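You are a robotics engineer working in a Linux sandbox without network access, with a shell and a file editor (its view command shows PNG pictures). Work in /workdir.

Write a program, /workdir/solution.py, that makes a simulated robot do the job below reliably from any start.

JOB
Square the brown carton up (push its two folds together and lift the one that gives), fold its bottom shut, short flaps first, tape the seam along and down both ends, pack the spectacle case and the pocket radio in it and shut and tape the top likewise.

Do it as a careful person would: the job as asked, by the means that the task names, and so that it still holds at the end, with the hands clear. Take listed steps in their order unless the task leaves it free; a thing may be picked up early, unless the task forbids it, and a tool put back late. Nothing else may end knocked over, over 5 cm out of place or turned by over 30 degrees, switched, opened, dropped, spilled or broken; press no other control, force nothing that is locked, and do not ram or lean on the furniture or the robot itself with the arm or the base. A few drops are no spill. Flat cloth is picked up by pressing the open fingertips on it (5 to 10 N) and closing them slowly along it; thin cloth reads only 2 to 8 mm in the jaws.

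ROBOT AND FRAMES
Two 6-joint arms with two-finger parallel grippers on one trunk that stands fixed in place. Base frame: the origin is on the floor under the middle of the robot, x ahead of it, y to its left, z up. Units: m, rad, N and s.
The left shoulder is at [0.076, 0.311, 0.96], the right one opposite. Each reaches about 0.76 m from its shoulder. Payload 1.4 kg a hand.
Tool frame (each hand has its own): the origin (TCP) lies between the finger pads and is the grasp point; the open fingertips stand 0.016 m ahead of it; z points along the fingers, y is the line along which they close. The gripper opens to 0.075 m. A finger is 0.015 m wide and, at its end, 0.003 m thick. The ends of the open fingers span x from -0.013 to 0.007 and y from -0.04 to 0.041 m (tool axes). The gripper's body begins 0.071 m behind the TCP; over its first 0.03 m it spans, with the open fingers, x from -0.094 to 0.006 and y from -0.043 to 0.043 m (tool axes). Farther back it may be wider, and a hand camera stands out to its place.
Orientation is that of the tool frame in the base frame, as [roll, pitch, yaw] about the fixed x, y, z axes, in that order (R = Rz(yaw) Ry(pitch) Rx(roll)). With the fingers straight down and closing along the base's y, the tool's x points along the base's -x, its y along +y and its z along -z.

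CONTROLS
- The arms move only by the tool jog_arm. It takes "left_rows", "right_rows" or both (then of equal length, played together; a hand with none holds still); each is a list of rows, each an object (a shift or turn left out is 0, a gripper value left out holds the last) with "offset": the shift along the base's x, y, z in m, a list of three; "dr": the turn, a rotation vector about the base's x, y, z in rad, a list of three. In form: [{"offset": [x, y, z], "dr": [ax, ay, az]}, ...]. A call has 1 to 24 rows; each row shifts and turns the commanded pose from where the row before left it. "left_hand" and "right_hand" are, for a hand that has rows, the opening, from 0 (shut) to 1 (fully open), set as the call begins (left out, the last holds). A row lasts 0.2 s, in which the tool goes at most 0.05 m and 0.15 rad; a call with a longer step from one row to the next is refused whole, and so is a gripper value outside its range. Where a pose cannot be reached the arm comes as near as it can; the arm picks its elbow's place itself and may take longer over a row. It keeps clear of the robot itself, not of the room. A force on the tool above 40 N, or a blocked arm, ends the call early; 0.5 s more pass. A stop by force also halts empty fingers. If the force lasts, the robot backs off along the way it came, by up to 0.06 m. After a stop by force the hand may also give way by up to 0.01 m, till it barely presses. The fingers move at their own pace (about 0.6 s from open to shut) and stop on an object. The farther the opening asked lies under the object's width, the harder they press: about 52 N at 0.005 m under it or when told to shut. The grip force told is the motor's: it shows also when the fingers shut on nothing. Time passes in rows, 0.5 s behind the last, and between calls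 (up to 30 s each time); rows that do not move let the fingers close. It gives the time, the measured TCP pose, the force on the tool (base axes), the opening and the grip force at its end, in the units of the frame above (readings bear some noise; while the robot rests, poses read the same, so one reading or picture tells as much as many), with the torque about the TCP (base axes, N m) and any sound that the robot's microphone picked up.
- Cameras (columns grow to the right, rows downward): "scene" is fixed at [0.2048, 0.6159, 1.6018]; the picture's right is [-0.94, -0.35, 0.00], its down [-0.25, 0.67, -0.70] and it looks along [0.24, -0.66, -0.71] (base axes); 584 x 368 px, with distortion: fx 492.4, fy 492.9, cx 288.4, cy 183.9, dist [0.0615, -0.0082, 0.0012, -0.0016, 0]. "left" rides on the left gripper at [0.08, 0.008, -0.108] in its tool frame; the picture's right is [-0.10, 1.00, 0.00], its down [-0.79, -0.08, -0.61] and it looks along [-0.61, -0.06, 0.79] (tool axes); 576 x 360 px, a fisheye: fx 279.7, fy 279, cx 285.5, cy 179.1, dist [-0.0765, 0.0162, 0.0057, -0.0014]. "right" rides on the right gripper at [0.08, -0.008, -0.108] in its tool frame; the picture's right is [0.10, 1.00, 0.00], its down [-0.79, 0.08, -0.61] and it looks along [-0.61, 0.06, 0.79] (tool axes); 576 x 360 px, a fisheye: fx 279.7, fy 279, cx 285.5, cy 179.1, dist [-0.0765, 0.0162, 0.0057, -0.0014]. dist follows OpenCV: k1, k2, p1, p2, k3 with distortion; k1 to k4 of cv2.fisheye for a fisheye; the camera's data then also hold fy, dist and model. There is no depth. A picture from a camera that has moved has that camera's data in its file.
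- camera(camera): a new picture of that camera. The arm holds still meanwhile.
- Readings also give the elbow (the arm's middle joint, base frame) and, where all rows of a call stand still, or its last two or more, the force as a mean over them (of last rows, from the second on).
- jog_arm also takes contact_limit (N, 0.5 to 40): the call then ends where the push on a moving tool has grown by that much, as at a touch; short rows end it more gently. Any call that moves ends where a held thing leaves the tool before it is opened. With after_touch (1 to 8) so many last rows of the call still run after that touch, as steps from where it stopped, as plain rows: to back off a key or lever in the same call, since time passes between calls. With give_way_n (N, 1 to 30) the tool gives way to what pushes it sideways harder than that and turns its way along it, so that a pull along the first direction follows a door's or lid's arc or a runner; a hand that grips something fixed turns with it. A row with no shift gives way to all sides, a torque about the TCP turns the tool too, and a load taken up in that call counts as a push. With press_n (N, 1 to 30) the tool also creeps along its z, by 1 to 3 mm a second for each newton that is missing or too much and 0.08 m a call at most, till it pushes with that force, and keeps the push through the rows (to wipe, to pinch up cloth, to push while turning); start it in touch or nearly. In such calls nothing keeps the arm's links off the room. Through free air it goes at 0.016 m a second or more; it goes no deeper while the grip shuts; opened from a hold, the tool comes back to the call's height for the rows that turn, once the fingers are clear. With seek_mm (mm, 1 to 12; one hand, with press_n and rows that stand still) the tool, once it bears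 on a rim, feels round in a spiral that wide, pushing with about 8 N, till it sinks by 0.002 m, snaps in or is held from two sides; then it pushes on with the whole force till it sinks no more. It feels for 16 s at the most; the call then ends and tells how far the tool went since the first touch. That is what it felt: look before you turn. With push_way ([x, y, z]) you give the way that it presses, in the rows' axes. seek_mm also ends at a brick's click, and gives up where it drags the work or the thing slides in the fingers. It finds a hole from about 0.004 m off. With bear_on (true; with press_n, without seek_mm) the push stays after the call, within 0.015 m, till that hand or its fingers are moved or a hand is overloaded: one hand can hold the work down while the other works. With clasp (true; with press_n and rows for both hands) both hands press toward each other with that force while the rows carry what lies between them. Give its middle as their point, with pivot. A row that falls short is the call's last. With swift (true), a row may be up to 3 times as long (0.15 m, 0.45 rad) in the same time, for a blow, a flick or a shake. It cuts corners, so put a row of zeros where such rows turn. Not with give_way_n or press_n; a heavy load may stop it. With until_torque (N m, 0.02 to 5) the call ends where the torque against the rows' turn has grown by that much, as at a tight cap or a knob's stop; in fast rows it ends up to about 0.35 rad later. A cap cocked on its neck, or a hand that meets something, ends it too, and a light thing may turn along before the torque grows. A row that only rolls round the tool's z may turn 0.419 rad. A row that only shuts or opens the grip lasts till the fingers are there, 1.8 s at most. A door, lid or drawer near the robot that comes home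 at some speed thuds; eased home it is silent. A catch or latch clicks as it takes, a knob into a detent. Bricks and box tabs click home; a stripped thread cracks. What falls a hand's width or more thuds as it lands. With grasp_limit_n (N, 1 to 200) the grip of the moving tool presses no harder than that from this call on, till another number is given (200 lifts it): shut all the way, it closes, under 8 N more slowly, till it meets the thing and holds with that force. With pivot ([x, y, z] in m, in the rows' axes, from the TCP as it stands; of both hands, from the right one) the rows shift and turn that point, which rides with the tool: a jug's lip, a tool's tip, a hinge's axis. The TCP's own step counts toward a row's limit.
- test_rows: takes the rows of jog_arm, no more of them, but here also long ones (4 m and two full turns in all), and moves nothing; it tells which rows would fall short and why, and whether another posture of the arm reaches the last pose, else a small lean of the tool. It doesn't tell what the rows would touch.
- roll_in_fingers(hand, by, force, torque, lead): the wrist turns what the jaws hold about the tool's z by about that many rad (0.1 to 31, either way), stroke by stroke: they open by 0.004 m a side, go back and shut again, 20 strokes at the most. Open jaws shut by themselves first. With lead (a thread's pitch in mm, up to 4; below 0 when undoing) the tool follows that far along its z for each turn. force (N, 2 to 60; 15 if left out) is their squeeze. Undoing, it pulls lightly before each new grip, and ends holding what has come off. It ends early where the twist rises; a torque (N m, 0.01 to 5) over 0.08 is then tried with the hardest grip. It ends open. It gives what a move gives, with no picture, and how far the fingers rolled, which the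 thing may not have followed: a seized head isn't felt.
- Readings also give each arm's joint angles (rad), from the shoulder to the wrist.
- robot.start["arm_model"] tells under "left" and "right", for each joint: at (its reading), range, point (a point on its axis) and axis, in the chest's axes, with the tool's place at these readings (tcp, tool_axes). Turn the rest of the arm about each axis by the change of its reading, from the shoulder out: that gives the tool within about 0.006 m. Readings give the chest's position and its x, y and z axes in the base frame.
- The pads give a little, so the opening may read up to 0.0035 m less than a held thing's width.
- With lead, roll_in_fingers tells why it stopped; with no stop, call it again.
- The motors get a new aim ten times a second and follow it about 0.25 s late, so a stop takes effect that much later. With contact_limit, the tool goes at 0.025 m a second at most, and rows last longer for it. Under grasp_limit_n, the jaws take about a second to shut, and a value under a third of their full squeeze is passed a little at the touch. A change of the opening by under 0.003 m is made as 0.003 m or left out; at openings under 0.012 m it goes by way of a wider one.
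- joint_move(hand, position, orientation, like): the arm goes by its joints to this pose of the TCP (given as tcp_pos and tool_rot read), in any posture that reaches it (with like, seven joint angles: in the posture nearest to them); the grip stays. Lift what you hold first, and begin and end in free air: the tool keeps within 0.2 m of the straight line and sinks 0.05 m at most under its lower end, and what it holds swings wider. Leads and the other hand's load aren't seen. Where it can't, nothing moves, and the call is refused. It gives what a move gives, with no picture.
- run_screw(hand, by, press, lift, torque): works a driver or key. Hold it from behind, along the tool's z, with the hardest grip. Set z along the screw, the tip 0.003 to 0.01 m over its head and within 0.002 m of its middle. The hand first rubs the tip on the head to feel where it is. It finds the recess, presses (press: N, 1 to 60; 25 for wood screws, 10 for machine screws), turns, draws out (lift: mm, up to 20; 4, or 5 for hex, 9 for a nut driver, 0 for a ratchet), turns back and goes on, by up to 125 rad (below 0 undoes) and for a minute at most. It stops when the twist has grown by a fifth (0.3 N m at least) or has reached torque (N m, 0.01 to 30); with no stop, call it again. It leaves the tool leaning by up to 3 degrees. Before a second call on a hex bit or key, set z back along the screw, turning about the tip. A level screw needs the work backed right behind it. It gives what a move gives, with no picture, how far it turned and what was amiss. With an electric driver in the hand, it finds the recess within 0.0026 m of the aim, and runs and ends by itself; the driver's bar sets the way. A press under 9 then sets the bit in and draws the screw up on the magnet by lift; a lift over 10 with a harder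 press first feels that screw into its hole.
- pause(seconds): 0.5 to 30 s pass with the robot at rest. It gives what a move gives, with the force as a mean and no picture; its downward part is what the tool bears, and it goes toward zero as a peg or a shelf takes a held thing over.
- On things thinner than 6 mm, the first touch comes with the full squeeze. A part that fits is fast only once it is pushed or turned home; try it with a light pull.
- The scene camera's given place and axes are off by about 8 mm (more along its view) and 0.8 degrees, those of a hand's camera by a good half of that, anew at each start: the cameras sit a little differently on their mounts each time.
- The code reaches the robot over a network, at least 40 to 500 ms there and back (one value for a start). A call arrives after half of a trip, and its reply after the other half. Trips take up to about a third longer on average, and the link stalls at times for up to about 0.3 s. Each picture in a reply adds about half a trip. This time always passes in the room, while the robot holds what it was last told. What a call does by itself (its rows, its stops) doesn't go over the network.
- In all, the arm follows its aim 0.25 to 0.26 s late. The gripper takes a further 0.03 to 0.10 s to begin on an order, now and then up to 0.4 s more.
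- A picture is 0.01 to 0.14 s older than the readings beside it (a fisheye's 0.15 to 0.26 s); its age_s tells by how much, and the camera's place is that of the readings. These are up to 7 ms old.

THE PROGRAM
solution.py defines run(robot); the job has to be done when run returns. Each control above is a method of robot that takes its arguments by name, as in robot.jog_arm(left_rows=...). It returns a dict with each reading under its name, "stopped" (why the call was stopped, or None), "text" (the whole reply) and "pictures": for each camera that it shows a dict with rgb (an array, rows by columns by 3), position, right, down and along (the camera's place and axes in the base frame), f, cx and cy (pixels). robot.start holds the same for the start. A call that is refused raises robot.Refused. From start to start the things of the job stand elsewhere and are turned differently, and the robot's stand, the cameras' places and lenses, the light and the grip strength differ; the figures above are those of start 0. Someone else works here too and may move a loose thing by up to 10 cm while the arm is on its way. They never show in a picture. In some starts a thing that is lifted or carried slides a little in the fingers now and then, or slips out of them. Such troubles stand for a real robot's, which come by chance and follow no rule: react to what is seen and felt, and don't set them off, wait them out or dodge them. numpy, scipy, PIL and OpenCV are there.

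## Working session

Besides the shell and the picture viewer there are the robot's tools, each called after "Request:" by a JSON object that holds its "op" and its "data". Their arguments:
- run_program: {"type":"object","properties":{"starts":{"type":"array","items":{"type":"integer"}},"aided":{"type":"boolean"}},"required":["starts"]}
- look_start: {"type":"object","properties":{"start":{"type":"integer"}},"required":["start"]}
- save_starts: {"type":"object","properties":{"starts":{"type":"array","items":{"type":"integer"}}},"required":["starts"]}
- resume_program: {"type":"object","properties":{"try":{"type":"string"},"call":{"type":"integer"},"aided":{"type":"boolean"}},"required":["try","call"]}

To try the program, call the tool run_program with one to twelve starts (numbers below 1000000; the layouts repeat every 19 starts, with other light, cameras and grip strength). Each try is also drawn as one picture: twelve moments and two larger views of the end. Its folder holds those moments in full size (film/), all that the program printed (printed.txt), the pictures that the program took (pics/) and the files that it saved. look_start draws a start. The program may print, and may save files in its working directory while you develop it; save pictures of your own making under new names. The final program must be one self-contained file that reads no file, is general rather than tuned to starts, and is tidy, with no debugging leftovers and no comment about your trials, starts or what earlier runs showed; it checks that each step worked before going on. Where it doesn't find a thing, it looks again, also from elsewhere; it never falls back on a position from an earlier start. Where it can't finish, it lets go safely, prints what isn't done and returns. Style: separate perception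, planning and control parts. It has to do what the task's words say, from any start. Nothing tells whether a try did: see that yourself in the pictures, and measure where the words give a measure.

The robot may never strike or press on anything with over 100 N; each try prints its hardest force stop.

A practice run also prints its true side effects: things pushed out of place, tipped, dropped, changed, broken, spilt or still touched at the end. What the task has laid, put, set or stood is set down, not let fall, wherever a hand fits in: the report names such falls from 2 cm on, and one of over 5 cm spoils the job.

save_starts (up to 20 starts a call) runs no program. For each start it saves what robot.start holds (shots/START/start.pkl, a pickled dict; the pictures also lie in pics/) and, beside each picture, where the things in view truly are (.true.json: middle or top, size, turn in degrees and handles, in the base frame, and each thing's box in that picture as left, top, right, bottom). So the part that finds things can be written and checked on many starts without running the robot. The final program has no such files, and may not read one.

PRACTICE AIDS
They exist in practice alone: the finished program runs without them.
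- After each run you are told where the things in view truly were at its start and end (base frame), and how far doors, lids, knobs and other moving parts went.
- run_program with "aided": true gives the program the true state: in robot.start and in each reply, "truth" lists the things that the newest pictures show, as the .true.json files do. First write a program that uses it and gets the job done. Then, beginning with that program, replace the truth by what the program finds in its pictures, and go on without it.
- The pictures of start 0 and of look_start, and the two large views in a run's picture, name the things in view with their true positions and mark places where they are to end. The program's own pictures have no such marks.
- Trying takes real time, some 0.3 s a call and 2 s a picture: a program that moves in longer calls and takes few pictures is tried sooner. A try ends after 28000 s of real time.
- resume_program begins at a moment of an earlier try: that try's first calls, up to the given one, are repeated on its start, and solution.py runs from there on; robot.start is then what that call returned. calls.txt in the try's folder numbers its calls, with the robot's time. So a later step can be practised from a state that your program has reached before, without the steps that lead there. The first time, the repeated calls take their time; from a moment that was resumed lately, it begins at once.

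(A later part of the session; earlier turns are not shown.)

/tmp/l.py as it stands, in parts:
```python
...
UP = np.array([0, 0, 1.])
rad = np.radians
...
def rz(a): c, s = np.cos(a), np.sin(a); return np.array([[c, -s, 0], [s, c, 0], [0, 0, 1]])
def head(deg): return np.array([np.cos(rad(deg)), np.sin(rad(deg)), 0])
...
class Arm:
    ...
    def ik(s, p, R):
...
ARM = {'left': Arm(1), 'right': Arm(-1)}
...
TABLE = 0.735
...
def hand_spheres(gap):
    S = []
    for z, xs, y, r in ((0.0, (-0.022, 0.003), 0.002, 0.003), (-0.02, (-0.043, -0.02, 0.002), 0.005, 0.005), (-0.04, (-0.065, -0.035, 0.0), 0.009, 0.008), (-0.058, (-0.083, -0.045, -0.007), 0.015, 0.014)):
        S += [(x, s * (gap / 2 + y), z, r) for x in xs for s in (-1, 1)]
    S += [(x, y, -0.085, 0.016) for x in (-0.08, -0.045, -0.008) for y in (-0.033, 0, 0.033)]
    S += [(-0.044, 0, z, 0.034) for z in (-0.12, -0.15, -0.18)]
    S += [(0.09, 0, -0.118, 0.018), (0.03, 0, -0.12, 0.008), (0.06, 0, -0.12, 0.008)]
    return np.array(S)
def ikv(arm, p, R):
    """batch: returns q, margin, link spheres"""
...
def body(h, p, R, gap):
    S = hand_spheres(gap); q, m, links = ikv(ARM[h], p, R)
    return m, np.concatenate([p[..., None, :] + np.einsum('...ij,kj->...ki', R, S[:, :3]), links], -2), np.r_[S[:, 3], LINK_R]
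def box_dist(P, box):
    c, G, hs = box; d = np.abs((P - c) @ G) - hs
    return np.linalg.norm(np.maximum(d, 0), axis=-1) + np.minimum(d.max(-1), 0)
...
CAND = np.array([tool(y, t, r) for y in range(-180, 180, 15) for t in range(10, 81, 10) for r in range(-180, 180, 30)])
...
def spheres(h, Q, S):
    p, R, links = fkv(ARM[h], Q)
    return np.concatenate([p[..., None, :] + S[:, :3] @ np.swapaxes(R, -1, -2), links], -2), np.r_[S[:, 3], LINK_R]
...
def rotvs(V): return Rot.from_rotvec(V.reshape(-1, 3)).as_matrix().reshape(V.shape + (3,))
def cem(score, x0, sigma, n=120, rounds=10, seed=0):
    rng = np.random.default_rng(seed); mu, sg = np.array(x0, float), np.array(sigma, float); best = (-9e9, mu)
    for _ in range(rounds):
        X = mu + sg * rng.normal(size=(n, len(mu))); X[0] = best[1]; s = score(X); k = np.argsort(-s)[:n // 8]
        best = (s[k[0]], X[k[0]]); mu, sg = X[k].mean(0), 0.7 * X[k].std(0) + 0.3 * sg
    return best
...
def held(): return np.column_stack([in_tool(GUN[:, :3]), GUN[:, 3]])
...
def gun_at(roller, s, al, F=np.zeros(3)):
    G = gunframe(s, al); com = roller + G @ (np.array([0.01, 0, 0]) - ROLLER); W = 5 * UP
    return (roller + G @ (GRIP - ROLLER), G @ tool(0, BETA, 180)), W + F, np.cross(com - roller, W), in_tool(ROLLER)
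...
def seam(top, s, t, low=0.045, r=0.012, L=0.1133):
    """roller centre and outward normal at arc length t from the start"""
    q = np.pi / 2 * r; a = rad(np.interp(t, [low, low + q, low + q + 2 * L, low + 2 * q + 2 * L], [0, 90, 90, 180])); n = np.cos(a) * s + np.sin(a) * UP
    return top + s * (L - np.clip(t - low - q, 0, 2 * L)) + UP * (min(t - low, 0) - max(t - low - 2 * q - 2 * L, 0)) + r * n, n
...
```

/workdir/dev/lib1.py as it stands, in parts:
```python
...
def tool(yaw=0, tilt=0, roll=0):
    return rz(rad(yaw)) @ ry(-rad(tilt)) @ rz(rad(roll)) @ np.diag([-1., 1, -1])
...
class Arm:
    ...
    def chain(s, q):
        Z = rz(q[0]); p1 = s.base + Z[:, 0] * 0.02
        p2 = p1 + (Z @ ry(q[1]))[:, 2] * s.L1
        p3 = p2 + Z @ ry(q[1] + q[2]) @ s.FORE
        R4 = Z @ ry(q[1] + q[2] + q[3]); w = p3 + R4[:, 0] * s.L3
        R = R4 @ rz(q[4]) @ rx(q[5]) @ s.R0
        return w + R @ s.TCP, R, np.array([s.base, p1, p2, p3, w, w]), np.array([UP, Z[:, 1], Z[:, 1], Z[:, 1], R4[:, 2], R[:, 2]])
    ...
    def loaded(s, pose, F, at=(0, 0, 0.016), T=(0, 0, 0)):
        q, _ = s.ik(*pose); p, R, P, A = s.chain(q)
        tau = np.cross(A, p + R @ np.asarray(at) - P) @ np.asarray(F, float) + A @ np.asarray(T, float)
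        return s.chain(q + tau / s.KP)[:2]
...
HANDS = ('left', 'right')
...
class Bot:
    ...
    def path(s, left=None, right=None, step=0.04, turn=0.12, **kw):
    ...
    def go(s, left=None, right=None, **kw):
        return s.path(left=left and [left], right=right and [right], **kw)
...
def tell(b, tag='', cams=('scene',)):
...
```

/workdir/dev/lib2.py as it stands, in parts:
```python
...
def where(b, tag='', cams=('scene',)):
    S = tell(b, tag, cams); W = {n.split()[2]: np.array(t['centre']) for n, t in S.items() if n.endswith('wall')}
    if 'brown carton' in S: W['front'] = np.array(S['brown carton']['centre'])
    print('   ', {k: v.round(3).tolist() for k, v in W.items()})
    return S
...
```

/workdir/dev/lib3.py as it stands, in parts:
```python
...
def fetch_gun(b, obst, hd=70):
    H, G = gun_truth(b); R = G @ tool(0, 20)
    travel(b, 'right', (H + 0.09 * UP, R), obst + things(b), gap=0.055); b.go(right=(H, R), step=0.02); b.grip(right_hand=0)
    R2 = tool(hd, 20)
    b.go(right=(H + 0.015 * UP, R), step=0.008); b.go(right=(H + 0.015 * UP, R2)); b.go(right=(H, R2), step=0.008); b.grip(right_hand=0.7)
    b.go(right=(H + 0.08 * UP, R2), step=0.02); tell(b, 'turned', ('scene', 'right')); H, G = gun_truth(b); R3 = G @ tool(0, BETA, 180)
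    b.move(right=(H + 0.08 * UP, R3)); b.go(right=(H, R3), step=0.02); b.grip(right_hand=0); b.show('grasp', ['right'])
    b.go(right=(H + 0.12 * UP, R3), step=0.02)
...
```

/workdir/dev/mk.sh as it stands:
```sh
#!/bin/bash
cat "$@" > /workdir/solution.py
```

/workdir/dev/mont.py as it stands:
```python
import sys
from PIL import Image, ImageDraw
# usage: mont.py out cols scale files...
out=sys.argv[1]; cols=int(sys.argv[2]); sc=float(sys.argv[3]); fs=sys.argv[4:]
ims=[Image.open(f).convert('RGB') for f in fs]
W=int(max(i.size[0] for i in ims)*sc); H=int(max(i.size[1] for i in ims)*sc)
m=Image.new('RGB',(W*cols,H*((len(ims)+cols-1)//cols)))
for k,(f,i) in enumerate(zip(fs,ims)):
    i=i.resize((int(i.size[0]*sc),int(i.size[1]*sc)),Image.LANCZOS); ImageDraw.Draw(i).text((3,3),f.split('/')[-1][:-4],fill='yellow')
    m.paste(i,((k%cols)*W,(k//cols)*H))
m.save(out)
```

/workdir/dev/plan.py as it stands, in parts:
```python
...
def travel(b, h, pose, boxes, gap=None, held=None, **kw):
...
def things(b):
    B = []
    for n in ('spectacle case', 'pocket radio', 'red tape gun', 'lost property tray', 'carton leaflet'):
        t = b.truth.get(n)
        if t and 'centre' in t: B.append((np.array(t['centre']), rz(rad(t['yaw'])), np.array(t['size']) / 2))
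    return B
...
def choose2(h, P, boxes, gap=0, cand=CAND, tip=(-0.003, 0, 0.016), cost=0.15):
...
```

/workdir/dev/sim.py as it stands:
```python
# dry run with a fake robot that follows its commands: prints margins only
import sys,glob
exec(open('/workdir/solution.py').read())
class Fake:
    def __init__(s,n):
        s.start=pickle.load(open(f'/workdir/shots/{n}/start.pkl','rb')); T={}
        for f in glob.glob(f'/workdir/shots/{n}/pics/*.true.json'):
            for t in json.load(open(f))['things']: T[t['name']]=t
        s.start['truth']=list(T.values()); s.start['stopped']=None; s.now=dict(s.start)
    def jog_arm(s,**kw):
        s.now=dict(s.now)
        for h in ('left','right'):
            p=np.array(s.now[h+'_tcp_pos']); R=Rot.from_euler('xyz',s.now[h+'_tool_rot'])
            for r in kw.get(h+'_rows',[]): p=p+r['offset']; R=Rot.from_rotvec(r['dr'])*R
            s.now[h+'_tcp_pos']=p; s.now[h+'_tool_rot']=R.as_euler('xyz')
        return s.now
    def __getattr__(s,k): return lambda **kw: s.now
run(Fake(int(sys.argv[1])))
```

Request:
{"op": "resume_program", "data": {"try": "034_start11", "call": 192, "aided": true}}

```text
start 11: the program ran to its end; ended at 385 s after 35 calls; force stops 0; side effects: carton back bottom is still touched; carton front bottom is still touched; tape gun is still touched; picture: runs/038_start11/film.png
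truly, at the start (base frame, m): brown carton middle [0.494, -0.051, 0.737], turned -87.0 degrees; spectacle case middle [0.577, 0.24, 0.757], turned 114.0 degrees; brown carton inside top [0.455, -0.053, 0.813], turned -87.0 degrees; pocket radio middle [0.546, 0.316, 0.77], turned -160.0 degrees; brown carton back bottom flap middle [0.418, -0.205, 0.746], turned to 0.0 degrees (shut 90.0, open 0.0); red tape gun middle [0.56, -0.484, 0.764], turned 4.0 degrees; brown carton back wall middle [0.502, -0.201, 0.746], turned to 178.0 degrees (shut 90.0, open 0.0); brown carton back top flap middle [0.586, -0.197, 0.746], turned to 0.0 degrees (shut 90.0, open 0.0)
truly, at the end (base frame, m): brown carton middle [0.336, -0.136, 0.856], turned -59.0 degrees; spectacle case middle [0.577, 0.24, 0.757], turned 114.0 degrees; brown carton inside top [0.4, -0.096, 0.897], turned -59.0 degrees; pocket radio middle [0.546, 0.316, 0.77], turned -160.0 degrees; brown carton left bottom flap middle [0.363, -0.037, 0.896], turned to 90.9 degrees (shut 90.0, open 0.0); brown carton left wall middle [0.347, -0.004, 0.854], turned to 87.4 degrees (shut 90.0, open 0.0); brown carton back bottom flap middle [0.436, -0.082, 0.905], turned to 90.3 degrees (shut 90.0, open 0.0); brown carton front bottom flap middle [0.367, -0.116, 0.903], turned to 89.7 degrees (shut 90.0, open 0.0); red tape gun middle [0.44, -0.144, 1.118], turned -44.0 degrees; brown carton back wall middle [0.471, -0.064, 0.86], turned to 92.6 degrees (shut 90.0, open 0.0); brown carton left top flap middle [0.35, -0.005, 0.774], turned to 0.8 degrees (shut 90.0, open 0.0); brown carton back top flap middle [0.474, -0.066, 0.776], turned to 1.5 degrees (shut 90.0, open 0.0); brown carton front top flap middle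 [0.339, -0.138, 0.772], turned to 0.1 degrees (shut 90.0, open 0.0); lost property tray middle [0.562, 0.277, 0.742], turned 112.0 degrees
truly, parts that move: brown carton back bottom flap turns from 90 (shut) to 0 (open) degrees: 0 at the start, 0 to 90.3 on the way, 90.3 at the end; brown carton back wall turns from 90 (shut) to 0 (open) degrees: 178 at the start, 92.6 to 178 on the way, 92.6 at the end; brown carton back top flap turns from 90 (shut) to 0 (open) degrees: 0 at the start, 0 to 1.5 on the way, 1.5 at the end; brown carton left bottom flap turns from 90 (shut) to 0 (open) degrees: 90.9 at the start, 90.9 to 90.9 on the way, 90.9 at the end; brown carton left wall turns from 90 (shut) to 0 (open) degrees: 87.4 at the start, 87.4 to 87.4 on the way, 87.4 at the end; brown carton front bottom flap turns from 90 (shut) to 0 (open) degrees: 88.9 at the start, 88.4 to 90.3 on the way, 89.7 at the end; brown carton left top flap turns from 90 (shut) to 0 (open) degrees: 1.2 at the start, 0.8 to 5.5 on the way, 0.8 at the end; brown carton right bottom flap turns from 90 (shut) to 0 (open) degrees: 90 at the start, 90 to 90 on the way, 90 at the end
. 0. 0.] F [1. 1. 2.] FL [-1. -1. 14.]
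  al 65 e [4. 0. 4.] shift [0. 0. 0.] F [1. 1. 2.] FL [-1. -1. 13.]
  al 65 e [ 6. -0.  3.] shift [0. 0. 0.] F [1. 0. 2.] FL [-0. -1. 13.]
  al 65 e [1. 0. 3.] shift [1. 0. 0.] F [ 3.  0. -0.] FL [-1. -0. 13.]
  al 65 e [-1.  0.  2.] shift [-0.  0.  0.] F [ 3. -1.  1.] FL [-2. -1. 14.]
  al 65 e [-3. -3. -2.] shift [-3. -0.  0.] F [ 3. -1.  2.] FL [-1. -1. 13.]
  al 65 e [-3. -1. -6.] shift [-6.  0.  0.] F [ 3. -1.  0.] FL [-1. -1. 14.]
  al 65 e [-4. -3. -3.] shift [-10.  -0.   0.] F [ 3. -2.  0.] FL [-2.  0. 14.]
[wall] t=358 c=[0.332, -0.135, 0.855] yaw=-59.0 tilt=87 lbf=91 lw=87 kbf=90 fbf=88 rbf=90 ltf=6 F [-0.8, 1.5, 13.6] [0.2, -3.4, -4.7]
   gun  read roller [ 0.471 -0.198  0.908] true-read [ 2. -4.  1.] handle [-1. -1. -0.] -59.0 89
  al 58 e [7. 7. 6.] shift [-10.  -0.   0.] F [1. 0. 2.] FL [-1. -1. 14.]
  al 45 e [ 8.  4. 14.] shift [-10.  -0.   0.] F [0. 0. 4.] FL [-2. -0. 14.]
  al 45 e [12.  2. 13.] shift [-10.  -0.   0.] F [-0. -0.  2.] FL [-1. -0. 14.]
[over] t=363 c=[0.334, -0.135, 0.855] yaw=-59.0 tilt=88 lbf=91 lw=87 kbf=90 fbf=89 rbf=90 F [-0.8, 0.7, 13.5] [-0.3, -0.2, -3.5]
  al 45 e [ 2. -6. -2.] shift [-10.  -0.  -2.] F [2. 0. 3.] FL [-0. -0. 16.]
  al 45 e [  6. -11.  -4.] shift [-10.  -0.  -6.] F [ 1. -2.  0.] FL [-1. -0. 14.]
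  al 45 e [ 19. -12.   2.] shift [-10.  -0.  -3.] F [ 5. -3.  1.] FL [-2.  0. 14.]
  al 45 e [ 34. -20.  12.] shift [-10.  -0.   5.] F [ 8. -4.  0.] FL [-2. -0. 12.]
[top] t=370 c=[0.336, -0.137, 0.856] yaw=-59.0 tilt=89 lbf=91 lw=87 kbf=90 fbf=90 rbf=90 F [-1.2, 1.0, 12.5] [1.5, -9.2, -4.9]
  al 55 e [  1. -23. -12.] shift [-10.  -0.  -3.] F [ 2. -5. -3.] FL [-2.  1. 12.]
  al 65 e [-14.  14.   0.] shift [-10.  -0.  -3.] F [-0.  0. -1.] FL [-1.  0. 13.]
  al 75 e [-4.  2. -1.] shift [-10.  -0.  -4.] F [-0. -1.  0.] FL [-1.  1. 13.]
  al 85 e [-5. -2.  3.] shift [-10.  -0.  -2.] F [-1. -2. -0.] FL [-1. -1. 13.]
  al 95 e [-0.  2.  4.] shift [-10.  -0.   3.] F [-0. -1.  0.] FL [-1.  0. 13.]
[tilt] t=379 c=[0.336, -0.136, 0.856] yaw=-59.0 tilt=88 lbf=91 lw=87 kbf=90 fbf=90 rbf=90 F [-0.4, 0.8, 13.1] [-0.5, -0.2, -5.0]
  al 85 e [ 3. 31. 30.] shift [-10.  -0.   3.] F [ 0. -0.  1.] FL [-2.  0. 14.]
  al 85 e [ 2. 10. 14.] shift [-10.  -0.   3.] F [ 0. -1.  1.] FL [-1. -0. 13.]
  al 85 e [1. 5. 6.] shift [-10.  -0.   3.] F [0. 0. 0.] FL [-2. -1. 14.]
[lift] t=384 c=[0.336, -0.136, 0.856] yaw=-59.0 tilt=88 lbf=91 lw=87 kbf=90 fbf=90 rbf=90 F [-2.0, 1.1, 13.5] [0.4, 0.2, -4.7]
```

```bash
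cd /workdir; python dev/mont.py pics/m.png 4 0.85 $(ls runs/038_start11/pics/*.png | tail -8); tail -1 runs/038_start11/calls.txt
```

```text
227 384.4 s camera
```

View /workdir/pics/m.png

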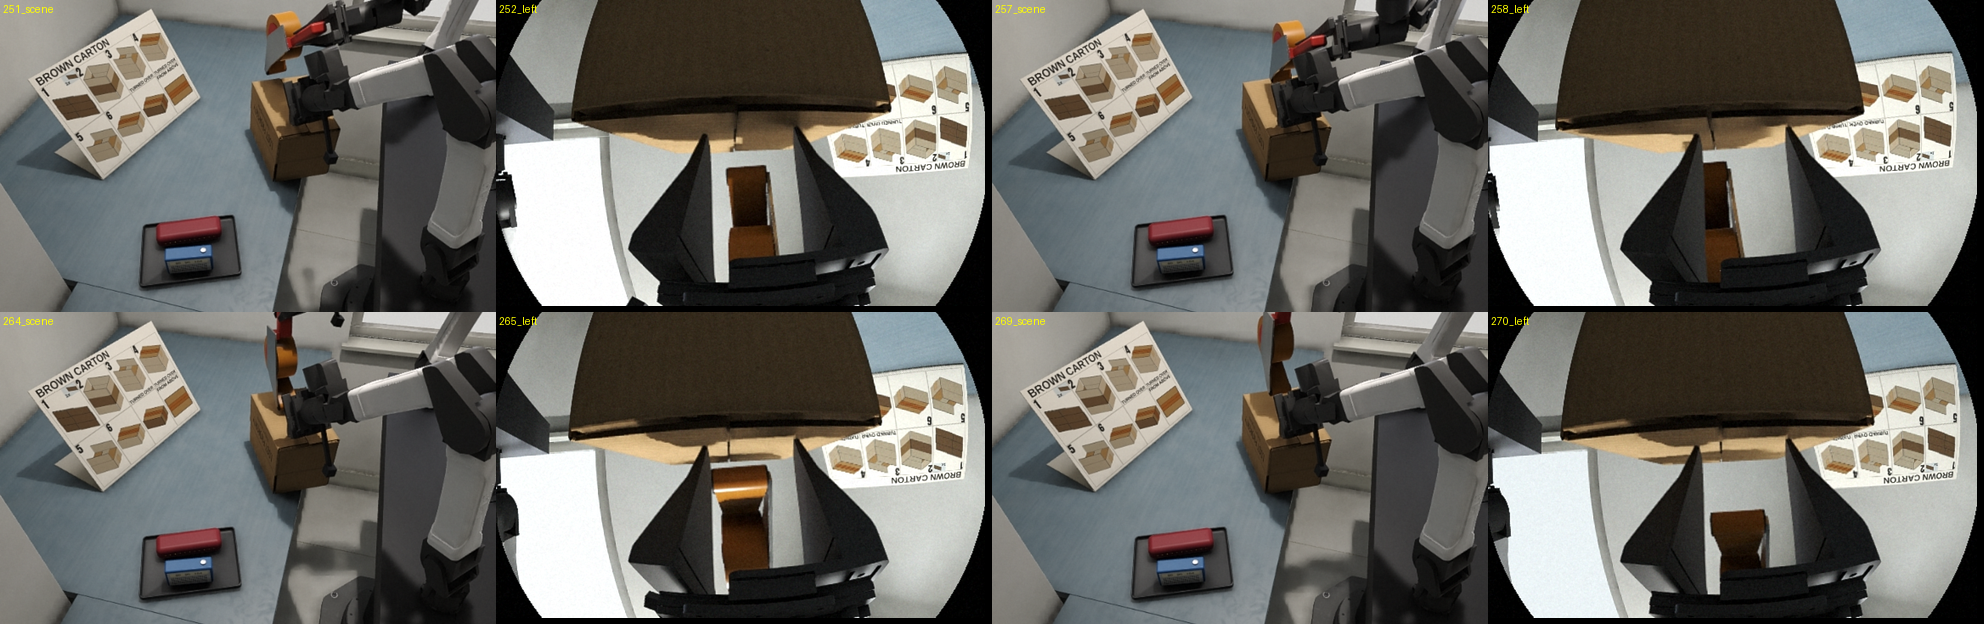

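```bash
cd /workdir/dev; cat lib1.py lib2.py plan.py lib3.py > /tmp/l.py; cat > /tmp/t.py <<'E'
exec(open('/tmp/l.py').read())
BETA=10
def sweepsph(top,s,keys):
    X=[];M=9
    T,A=zip(*keys)
    for t,al in zip(np.interp(np.arange(0,len(T)-0.9,0.5),range(len(T)),T),np.interp(np.arange(0,len(T)-0.9,0.5),range(len(T)),A)):
        p,R=gun_at(seam(top,s,t)[0],s,al)[0]; q,m=ARM['right'].ik(p,R); M=min(M,m)
        x,r=spheres('right',q,np.vstack([hand_spheres(0.022)[::2],held()])); X.append(np.column_stack([x,r]))
    return np.vstack(X),M
def best(x,y,psi,z,keys,side):
    top=np.array([x,y,z]); s=head(psi); f=np.cross(UP,s); Y,M=sweepsph(top,s,keys); bx=(top-0.1*UP,rz(rad(psi)),np.array([0.113,0.078,0.1]))
    def ev(U,R):
        P=top+U[:,None]*s+side*0.06*f+0.003*UP; m,X,rr=body('left',P-R@np.array([-0.003,0,0.016]),R,0)
        D=(np.sqrt(np.maximum((X*X).sum(-1)[...,None]-2*X@Y[:,:3].T+(Y[:,:3]**2).sum(-1),0))-Y[:,3]).min(-1)-rr
        depth=np.r_[0.016-hand_spheres(0)[:,2],np.ones(5)]; want=np.minimum(0.05,0.015+0.25*depth)
        cb=((np.minimum(box_dist(X,bx),X[...,2]-TABLE)-rr)/np.minimum(0.02,0.25*depth)).min(-1)
        return np.minimum(np.minimum(m/0.3,cb),(D/want).min(-1)),m,D.min(-1),D[:,-5:].min(-1)
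    P=top+side*0.06*f; C=CAND[ikv(ARM['left'],P-CAND[:,:,2]*0.016,CAND)[1]>0.1][::3]; v=ev(np.zeros(len(C)),C)[0]; R0=C[np.argmax(v)]
    def mk(X): return np.clip(X[:,3],-0.08,0.08),rotvs(X[:,:3])@R0
    v,xx=cem(lambda X:ev(*mk(X))[0],np.zeros(4),[0.25,0.25,0.25,0.04],n=48,rounds=6); U,R=mk(xx[None]); o=ev(U,R)
    return '%d:%.1f(m%.2f d%.0f u%.0f r%.1f)'%(psi,v,o[1][0],1000*o[3][0],U[0]*1000,M)
for name,keys in (('45/60',[(0.10,70),(0.2,60),(0.29,42),(0.345,42),(0.345,62)]),('30/60',[(0.10,70),(0.2,50),(0.29,30),(0.345,30),(0.345,60)])):
  for side in (1,-1):
    for z in (0.905,0.833):
      print(name,'side',side,'z',z)
      for y in (-0.08,-0.22):
        print('  ',y,*[best(0.45,y,psi,z,keys,side) for psi in (-45,-60,-75,-90)])
E
time python /tmp/t.py
```

```text
45/60 side 1 z 0.905
   -0.08 -45:0.9(m0.37 d48 u-80 r0.8) -60:0.1(m0.06 d7 u-50 r0.6) -75:-0.0(m0.01 d-0 u-80 r0.4) -90:-0.7(m0.34 d-36 u12 r-0.2)
   -0.22 -45:1.3(m0.41 d100 u-78 r0.4) -60:0.7(m0.63 d34 u-80 r0.7) -75:0.2(m0.40 d9 u-80 r0.5) -90:-0.3(m0.11 d-12 u36 r0.4)
45/60 side 1 z 0.833
   -0.08 -45:1.1(m0.59 d55 u-80 r0.6) -60:0.1(m0.70 d7 u-80 r0.6) -75:-0.6(m0.51 d-29 u-75 r0.4) -90:-0.6(m-0.02 d-29 u80 r0.0)
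   -0.22 -45:1.4(m0.44 d101 u-80 r0.2) -60:0.8(m0.26 d43 u-80 r0.5) -75:0.1(m0.49 d4 u-80 r0.5) -90:-0.4(m-0.11 d-11 u5 r0.4)
45/60 side -1 z 0.905
   -0.08 -45:-0.4(m0.53 d-19 u2 r0.8) -60:-0.6(m0.57 d-28 u-80 r0.6) -75:-0.1(m0.42 d-4 u-80 r0.4) -90:0.3(m0.19 d19 u-80 r-0.2)
   -0.22 -45:-0.4(m0.45 d-4 u20 r0.4) -60:0.4(m0.13 d21 u0 r0.7) -75:0.5(m0.16 d27 u47 r0.5) -90:0.7(m0.37 d38 u80 r0.4)
45/60 side -1 z 0.833
   -0.08 -45:-0.4(m0.70 d-19 u36 r0.6) -60:-0.6(m1.15 d-29 u-28 r0.6) -75:-0.7(m-0.15 d-33 u12 r0.4) -90:0.1(m0.26 d4 u-80 r0.0)
   -0.22 -45:-0.4(m0.09 d1 u50 r0.2) -60:-0.3(m0.23 d-17 u-80 r0.5) -75:-0.1(m0.39 d-5 u-80 r0.5) -90:0.7(m0.25 d36 u80 r0.4)
30/60 side 1 z 0.905
   -0.08 -45:0.9(m0.35 d47 u-80 r0.7) -60:0.0(m0.45 d1 u-67 r0.5) -75:-0.8(m0.28 d-38 u-24 r0.4) -90:-0.7(m0.39 d-33 u18 r-0.4)
   -0.22 -45:1.3(m0.38 d89 u-78 r0.3) -60:0.5(m0.38 d25 u-80 r0.6) -75:-0.6(m0.55 d-30 u-80 r0.5) -90:-0.4(m0.10 d-18 u37 r0.3)
30/60 side 1 z 0.833
   -0.08 -45:1.2(m0.56 d62 u-80 r0.5) -60:0.4(m0.49 d22 u-80 r0.5) -75:-0.4(m0.86 d-19 u-80 r0.4) -90:-0.7(m-0.11 d-37 u-9 r-0.3)
   -0.22 -45:1.4(m0.41 d98 u-80 r0.2) -60:0.6(m0.34 d31 u-80 r0.4) -75:-0.4(m0.78 d-19 u-80 r0.5) -90:-0.4(m-0.08 d-20 u65 r0.3)
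30/60 side -1 z 0.905
   -0.08 -45:-0.4(m0.71 d-22 u18 r0.7) -60:-0.7(m0.79 d-35 u14 r0.5) -75:-0.8(m0.75 d-38 u-33 r0.4) -90:-0.1(m-0.03 d-5 u-73 r-0.4)
   -0.22 -45:-0.4(m0.32 d17 u4 r0.3) -60:-0.6(m0.88 d-28 u-80 r0.6) -75:0.1(m0.02 d4 u34 r0.5) -90:0.5(m0.23 d26 u80 r0.3)
30/60 side -1 z 0.833
   -0.08 -45:-0.4(m0.89 d-17 u16 r0.5) -60:-0.6(m0.33 d-26 u-17 r0.5) -75:-0.6(m1.03 d-32 u43 r0.4) -90:-0.3(m0.10 d-15 u-80 r-0.3)
   -0.22 -45:-0.4(m0.07 d5 u42 r0.2) -60:-0.5(m0.52 d-25 u-14 r0.4) -75:-0.6(m-0.08 d-31 u-80 r0.5) -90:0.4(m0.12 d22 u67 r0.3)
real	0m2.920s
user	0m2.924s
sys	0m0.128s
```

```bash
cd /workdir/dev
cat > lib4.py <<'E'
NONE = np.zeros(3); TIPPT = np.array([-0.003, 0, 0.016]); BIAS_LIM = np.array([4, 4, 4, 10, 10, 10]) / 100
class Aim:
    def __init__(s, p, R, F=NONE, at=TIPPT): s.p, s.R, s.F, s.at = np.asarray(p, float), R, F, np.asarray(at, float)
    def pose(s, d=NONE): return s.p + d - s.R @ s.at, s.R
class Servo:
    def __init__(s, b): s.b = b; s.bias = {h: np.zeros(6) for h in HANDS}; s.load = {}; s.aim = {}
    def command(s, h, a):
        A = ARM[h]; F, T = a.F, NONE
        if h in s.load: W, com = s.load[h]; F = F + W * UP; T = np.cross(a.R @ (com - a.at), W * UP)
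        return A.chain(A.ik(*A.loaded(a.pose(), F, a.at, T))[0] + s.bias[h])[:2]
    def point(s, h, at=TIPPT): p, R = s.b.pose(h); return p + R @ at
    def send(s, step=0.02, kw={}, **aims):
        s.ok = s.b.path(**{h: [s.command(h, a) for a in A] for h, A in aims.items()}, step=step, **kw)
        s.aim.update({h: A[-1] for h, A in aims.items()})
        return {h: s.point(h, A[-1].at) - A[-1].p for h, A in aims.items()}
    def learn(s, h, d=NONE, gain=0.7):
        A = ARM[h]; s.bias[h] = np.clip(s.bias[h] + gain * (A.ik(*s.aim[h].pose(d))[0] - A.ik(*s.b.pose(h))[0]), -BIAS_LIM, BIAS_LIM)
    def to(s, step=0.02, kw={}, **aims):
        e = s.send(step, kw, **aims)
        for h in aims: s.learn(h)
        return e
def hull(c, G, up=0.122, down=0.122): return (c + (up - down) / 2 * UP, G, np.array([0.1133, 0.0783, (up + down) / 2]))
def slide(b, c0, psi0, c1, psi1, F=3):
    def at(t): return c0 + (c1 - c0) * t, rz(rad(psi0 + (psi1 - psi0) * t))
    SG = {'left': -1, 'right': 1}; T = np.linspace(0, 1, 3); R = {}; S = Servo(b)
    for h in HANDS: R[h] = choose2(h, [at(t)[0] + SG[h] * 0.118 * at(t)[1][:, 0] for t in T], [[hull(*at(t))] + things(b) for t in T], cost=0.05)
    def aim(h, t, half, F=0): c, G = at(t); return Aim(c + SG[h] * half * G[:, 0], R[h](t), -SG[h] * F * G[:, 0])
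    for h in HANDS: travel(b, h, aim(h, 0, 0.15).pose(), [hull(*at(0))] + things(b), gap=0)
    for half in (0.135, 0.122): S.to(**{h: [aim(h, 0, half)] * 2 for h in HANDS})
    half = 0.116; n = int(np.ceil(max(np.linalg.norm(c1 - c0) / 0.03, abs(psi1 - psi0) / 10))); T = [0, 0, 0] + list(np.linspace(0, 1, n + 1)[1:]) + [1]
    for t0, t1 in zip(T, T[1:]):
        e = S.send(**{h: [aim(h, t, half, F) for t in np.linspace(t0, t1, 4)[1:]] for h in HANDS}); u = at(t1)[1][:, 0]; d = (e['right'] - e['left']) @ u / 2; half += d
        for h in HANDS: S.learn(h, SG[h] * d * u)
        VERB and print('  slide half %.4f' % half, *[(1000 * e[h] @ at(t1)[1]).round(0) for h in HANDS])
    S.send(**{h: [aim(h, 1, half + d) for d in (0, 0.015, 0.035)] for h in HANDS})
E
cat > e21.py <<'E'
VERB = True; BETA = 10
def run(robot):
    b = Bot(robot); tell(b)
    c0, c = np.array([0.416, -0.103, 0.856]), np.array([0.45, -0.14, 0.856]); G = rz(rad(-48)); s = G[:, 0]; top = c + 0.049 * UP; box_ = [hull(c, G)]
    b.go(*[(b.cmd[h][0] - 0.04 * b.cmd[h][1][:, 2], b.cmd[h][1]) for h in HANDS])
    slide(b, c0, -56, c, -48); where(b, 'slid')
    fetch_gun(b, box_); del b.truth['red tape gun']
    RL = tool(-48, 50); S = Servo(b); H = top - 0.03 * s
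    travel(b, 'left', Aim(H + 0.07 * UP, RL).pose(), box_ + things(b), gap=0.05)
    for z in (0.045, 0.03, 0.02, 0.01): S.to(left=[Aim(H + z * UP, RL, -np.interp(z, [0, 0.01, 0.035], [13, 8, 0]) * UP)] * 2)
    for k in range(2): e = S.send(left=[Aim(H, RL, -18 * UP)] * 3)['left']; S.learn('left', e[2] * UP); H = H + e[2] * UP
    print(H, S.bias['left'].tolist()); where(b, 'hold', ('scene', 'left'))
    travel(b, 'right', gun_at(top + 0.175 * s - 0.01 * UP, s, 80)[0], box_ + things(b), held=held()); tell(b, 'near', ('scene', 'left'))
E
./mk.sh lib1.py lib2.py plan.py lib3.py lib4.py e21.py; python sim.py 11 | grep -a -i -E "margin|error|route"
```

```text
choose left margin [0.6  0.63 0.65] clear [1.7 1.8 1.7] z [ 0.2  -0.74 -0.64] [ 0.2  -0.74 -0.64] x [ 0.75  0.53 -0.38] [ 0.75  0.53 -0.38]
choose right margin [0.46 0.45 0.44] clear [1.6 1.4 1.2] z [ 0.16  0.87 -0.47] [ 0.15  0.88 -0.46] x [-0.85 -0.12 -0.51] [-0.86 -0.11 -0.49]
LOW MARGIN {'right': -0.48}
LOW MARGIN {'right': -0.48}
LOW MARGIN {'right': -0.48}
LOW MARGIN {'right': -0.48}
LOW MARGIN {'right': -0.4}
```

Request:
{"op": "resume_program", "data": {"try": "033_start11", "call": 160, "aided": true}}

```text
start 11: the program ran to its end; ended at 366 s after 41 calls; force stops 0; side effects: carton back bottom is still touched; carton front bottom is still touched; tape gun is still touched; picture: runs/039_start11/film.png
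truly, at the start (base frame, m): brown carton middle [0.494, -0.051, 0.737], turned -87.0 degrees; spectacle case middle [0.577, 0.24, 0.757], turned 114.0 degrees; brown carton inside top [0.455, -0.053, 0.813], turned -87.0 degrees; pocket radio middle [0.546, 0.316, 0.77], turned -160.0 degrees; brown carton back bottom flap middle [0.418, -0.205, 0.746], turned to 0.0 degrees (shut 90.0, open 0.0); red tape gun middle [0.56, -0.484, 0.764], turned 4.0 degrees; brown carton back wall middle [0.502, -0.201, 0.746], turned to 178.0 degrees (shut 90.0, open 0.0); brown carton back top flap middle [0.586, -0.197, 0.746], turned to 0.0 degrees (shut 90.0, open 0.0)
truly, at the end (base frame, m): brown carton middle [0.394, -0.194, 0.856], turned -48.0 degrees; spectacle case middle [0.577, 0.24, 0.757], turned 114.0 degrees; brown carton inside top [0.451, -0.142, 0.896], turned -48.0 degrees; pocket radio middle [0.546, 0.316, 0.77], turned -160.0 degrees; brown carton left bottom flap middle [0.402, -0.09, 0.898], turned to 90.9 degrees (shut 90.0, open 0.0); brown carton back bottom flap middle [0.484, -0.119, 0.912], turned to 75.2 degrees (shut 90.0, open 0.0); brown carton front bottom flap middle [0.422, -0.169, 0.911], turned to 77.2 degrees (shut 90.0, open 0.0); brown carton left wall middle [0.377, -0.061, 0.856], turned to 88.0 degrees (shut 90.0, open 0.0); red tape gun middle [0.566, -0.296, 0.976], turned -28.0 degrees; brown carton back wall middle [0.511, -0.094, 0.856], turned to 92.0 degrees (shut 90.0, open 0.0); brown carton right bottom flap middle [0.503, -0.198, 0.899], turned to 89.2 degrees (shut 90.0, open 0.0); brown carton left top flap middle [0.378, -0.062, 0.777], turned to 1.1 degrees (shut 90.0, open 0.0); brown carton right wall middle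 [0.528, -0.227, 0.856], turned to 88.0 degrees (shut 90.0, open 0.0); brown carton back top flap middle [0.511, -0.094, 0.773], turned to 0.4 degrees (shut 90.0, open 0.0); carton leaflet middle [0.883, -0.101, 0.868], turned -109.0 degrees
truly, parts that move: brown carton back bottom flap turns from 90 (shut) to 0 (open) degrees: 0 at the start, 0 to 90.1 on the way, 75.2 at the end; brown carton back wall turns from 90 (shut) to 0 (open) degrees: 178 at the start, 92 to 178 on the way, 92 at the end; brown carton back top flap turns from 90 (shut) to 0 (open) degrees: 0 at the start, 0 to 1.9 on the way, 0.4 at the end; brown carton front bottom flap turns from 90 (shut) to 0 (open) degrees: 53.1 at the start, 53 to 90.1 on the way, 77.2 at the end; brown carton right bottom flap turns from 90 (shut) to 0 (open) degrees: 88.8 at the start, 88.8 to 89.8 on the way, 89.2 at the end; brown carton left bottom flap turns from 90 (shut) to 0 (open) degrees: 90.9 at the start, 90.9 to 90.9 on the way, 90.9 at the end; brown carton left wall turns from 90 (shut) to 0 (open) degrees: 87.4 at the start, 87.4 to 88 on the way, 88 at the end; brown carton right wall turns from 90 (shut) to 0 (open) degrees: 87.4 at the start, 87.4 to 88 on the way, 88 at the end
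[] t=290 c=[0.35, -0.143, 0.856] yaw=-56.0 tilt=90 fbf=53 kbf=53 rbf=89 lbf=91 lw=87 ktf=2 F [-1.5, -0.6, 0.2] [0.6, -0.1, 0.1]
choose left margin [0.6  0.63 0.65] clear [1.7 1.8 1.7] z [ 0.2  -0.74 -0.64] [ 0.2  -0.74 -0.64] x [ 0.75  0.53 -0.38] [ 0.75  0.53 -0.38]
choose right margin [0.46 0.45 0.44] clear [1.6 1.4 1.2] z [ 0.16  0.87 -0.47] [ 0.15  0.88 -0.46] x [-0.85 -0.12 -0.51] [-0.86 -0.11 -0.49]
  slide half 0.1132 [4. 0. 5.] [-2. -2.  3.]
  slide half 0.1130 [1. 0. 0.] [1. 0. 1.]
  slide half 0.1130 [-0.  1. -3.] [-0.  1.  1.]
  slide half 0.1136 [-3.  2. -2.] [-2. -0.  0.]
  slide half 0.1139 [-1.  0. -1.] [-1.  0.  1.]
[slid] t=311 c=[0.388, -0.186, 0.856] yaw=-48.0 tilt=90 lw=87 lbf=91 rbf=89 fbf=53 kbf=53 F [-0.2, -0.3, -0.3] [6.2, -2.6, -0.8]
    {'left': [0.372, -0.053, 0.856], 'back': [0.506, -0.087, 0.856], 'front': [0.388, -0.186, 0.856]}
[turned] t=326 c=[0.388, -0.186, 0.856] yaw=-48.0 tilt=90 lw=87 lbf=91 fbf=53 kbf=53 rbf=89 F [1.0, 0.5, -0.9] [5.9, -2.8, 0.1]
grasp right p [ 0.4891 -0.51    0.7601] err [ 1. -0.  4.] [ 0. -0.  0.] F [-1.2, 1.3, -0.1] gap 0.0218
STOP stopped in row 7 (left hand): the arm was blocked (hand on something outside); the command []
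STOP stopped in row 11 (left hand): the arm was blocked (hand on something outside); the comman []
[ 0.4299 -0.1177  0.9274] [-0.004024524619484548, -0.026735841757089308, 0.021765620355543858, 0.032751945122515974, -0.002149472248283242, 0.0011319153283100545]
[hold] t=357 c=[0.394, -0.194, 0.856] yaw=-48.0 tilt=90 lbf=91 kbf=75 fbf=77 lw=88 rbf=89 F [0.3, 0.8, 2.6] [0.1, 0.0, -3.2]
    {'left': [0.377, -0.061, 0.856], 'back': [0.511, -0.094, 0.856], 'right': [0.528, -0.227, 0.856], 'front': [0.394, -0.194, 0.856]}
[near] t=365 c=[0.394, -0.194, 0.856] yaw=-48.0 tilt=90 lbf=91 kbf=75 fbf=77 lw=88 rbf=89 F [0.4, -0.4, 3.3] [2.4, -1.2, -3.6]
```

```bash
cd /workdir; ls; ls dev; wc -l dev/lib*.py dev/plan.py
```

```text
dev
pics
runs
shots
solution.py
start0
e1.py
e10.py
e11.py
e12.py
e13.py
e14.py
e15.py
e16.py
e17.py
e18.py
e19.py
e2.py
e20.py
e21.py
e3.py
e4.py
e5.py
e6.py
e7.py
e8.py
e9.py
lay.py
lib0.py
lib1.py
lib2.py
lib3.py
lib4.py
mk.sh
mont.py
plan.py
s1.py
s2.py
s3.py
s4.py
sim.py
simr.py
t0.py
  207 dev/lib0.py
  220 dev/lib1.py
   27 dev/lib2.py
   58 dev/lib3.py
   35 dev/lib4.py
  113 dev/plan.py
  660 total
```

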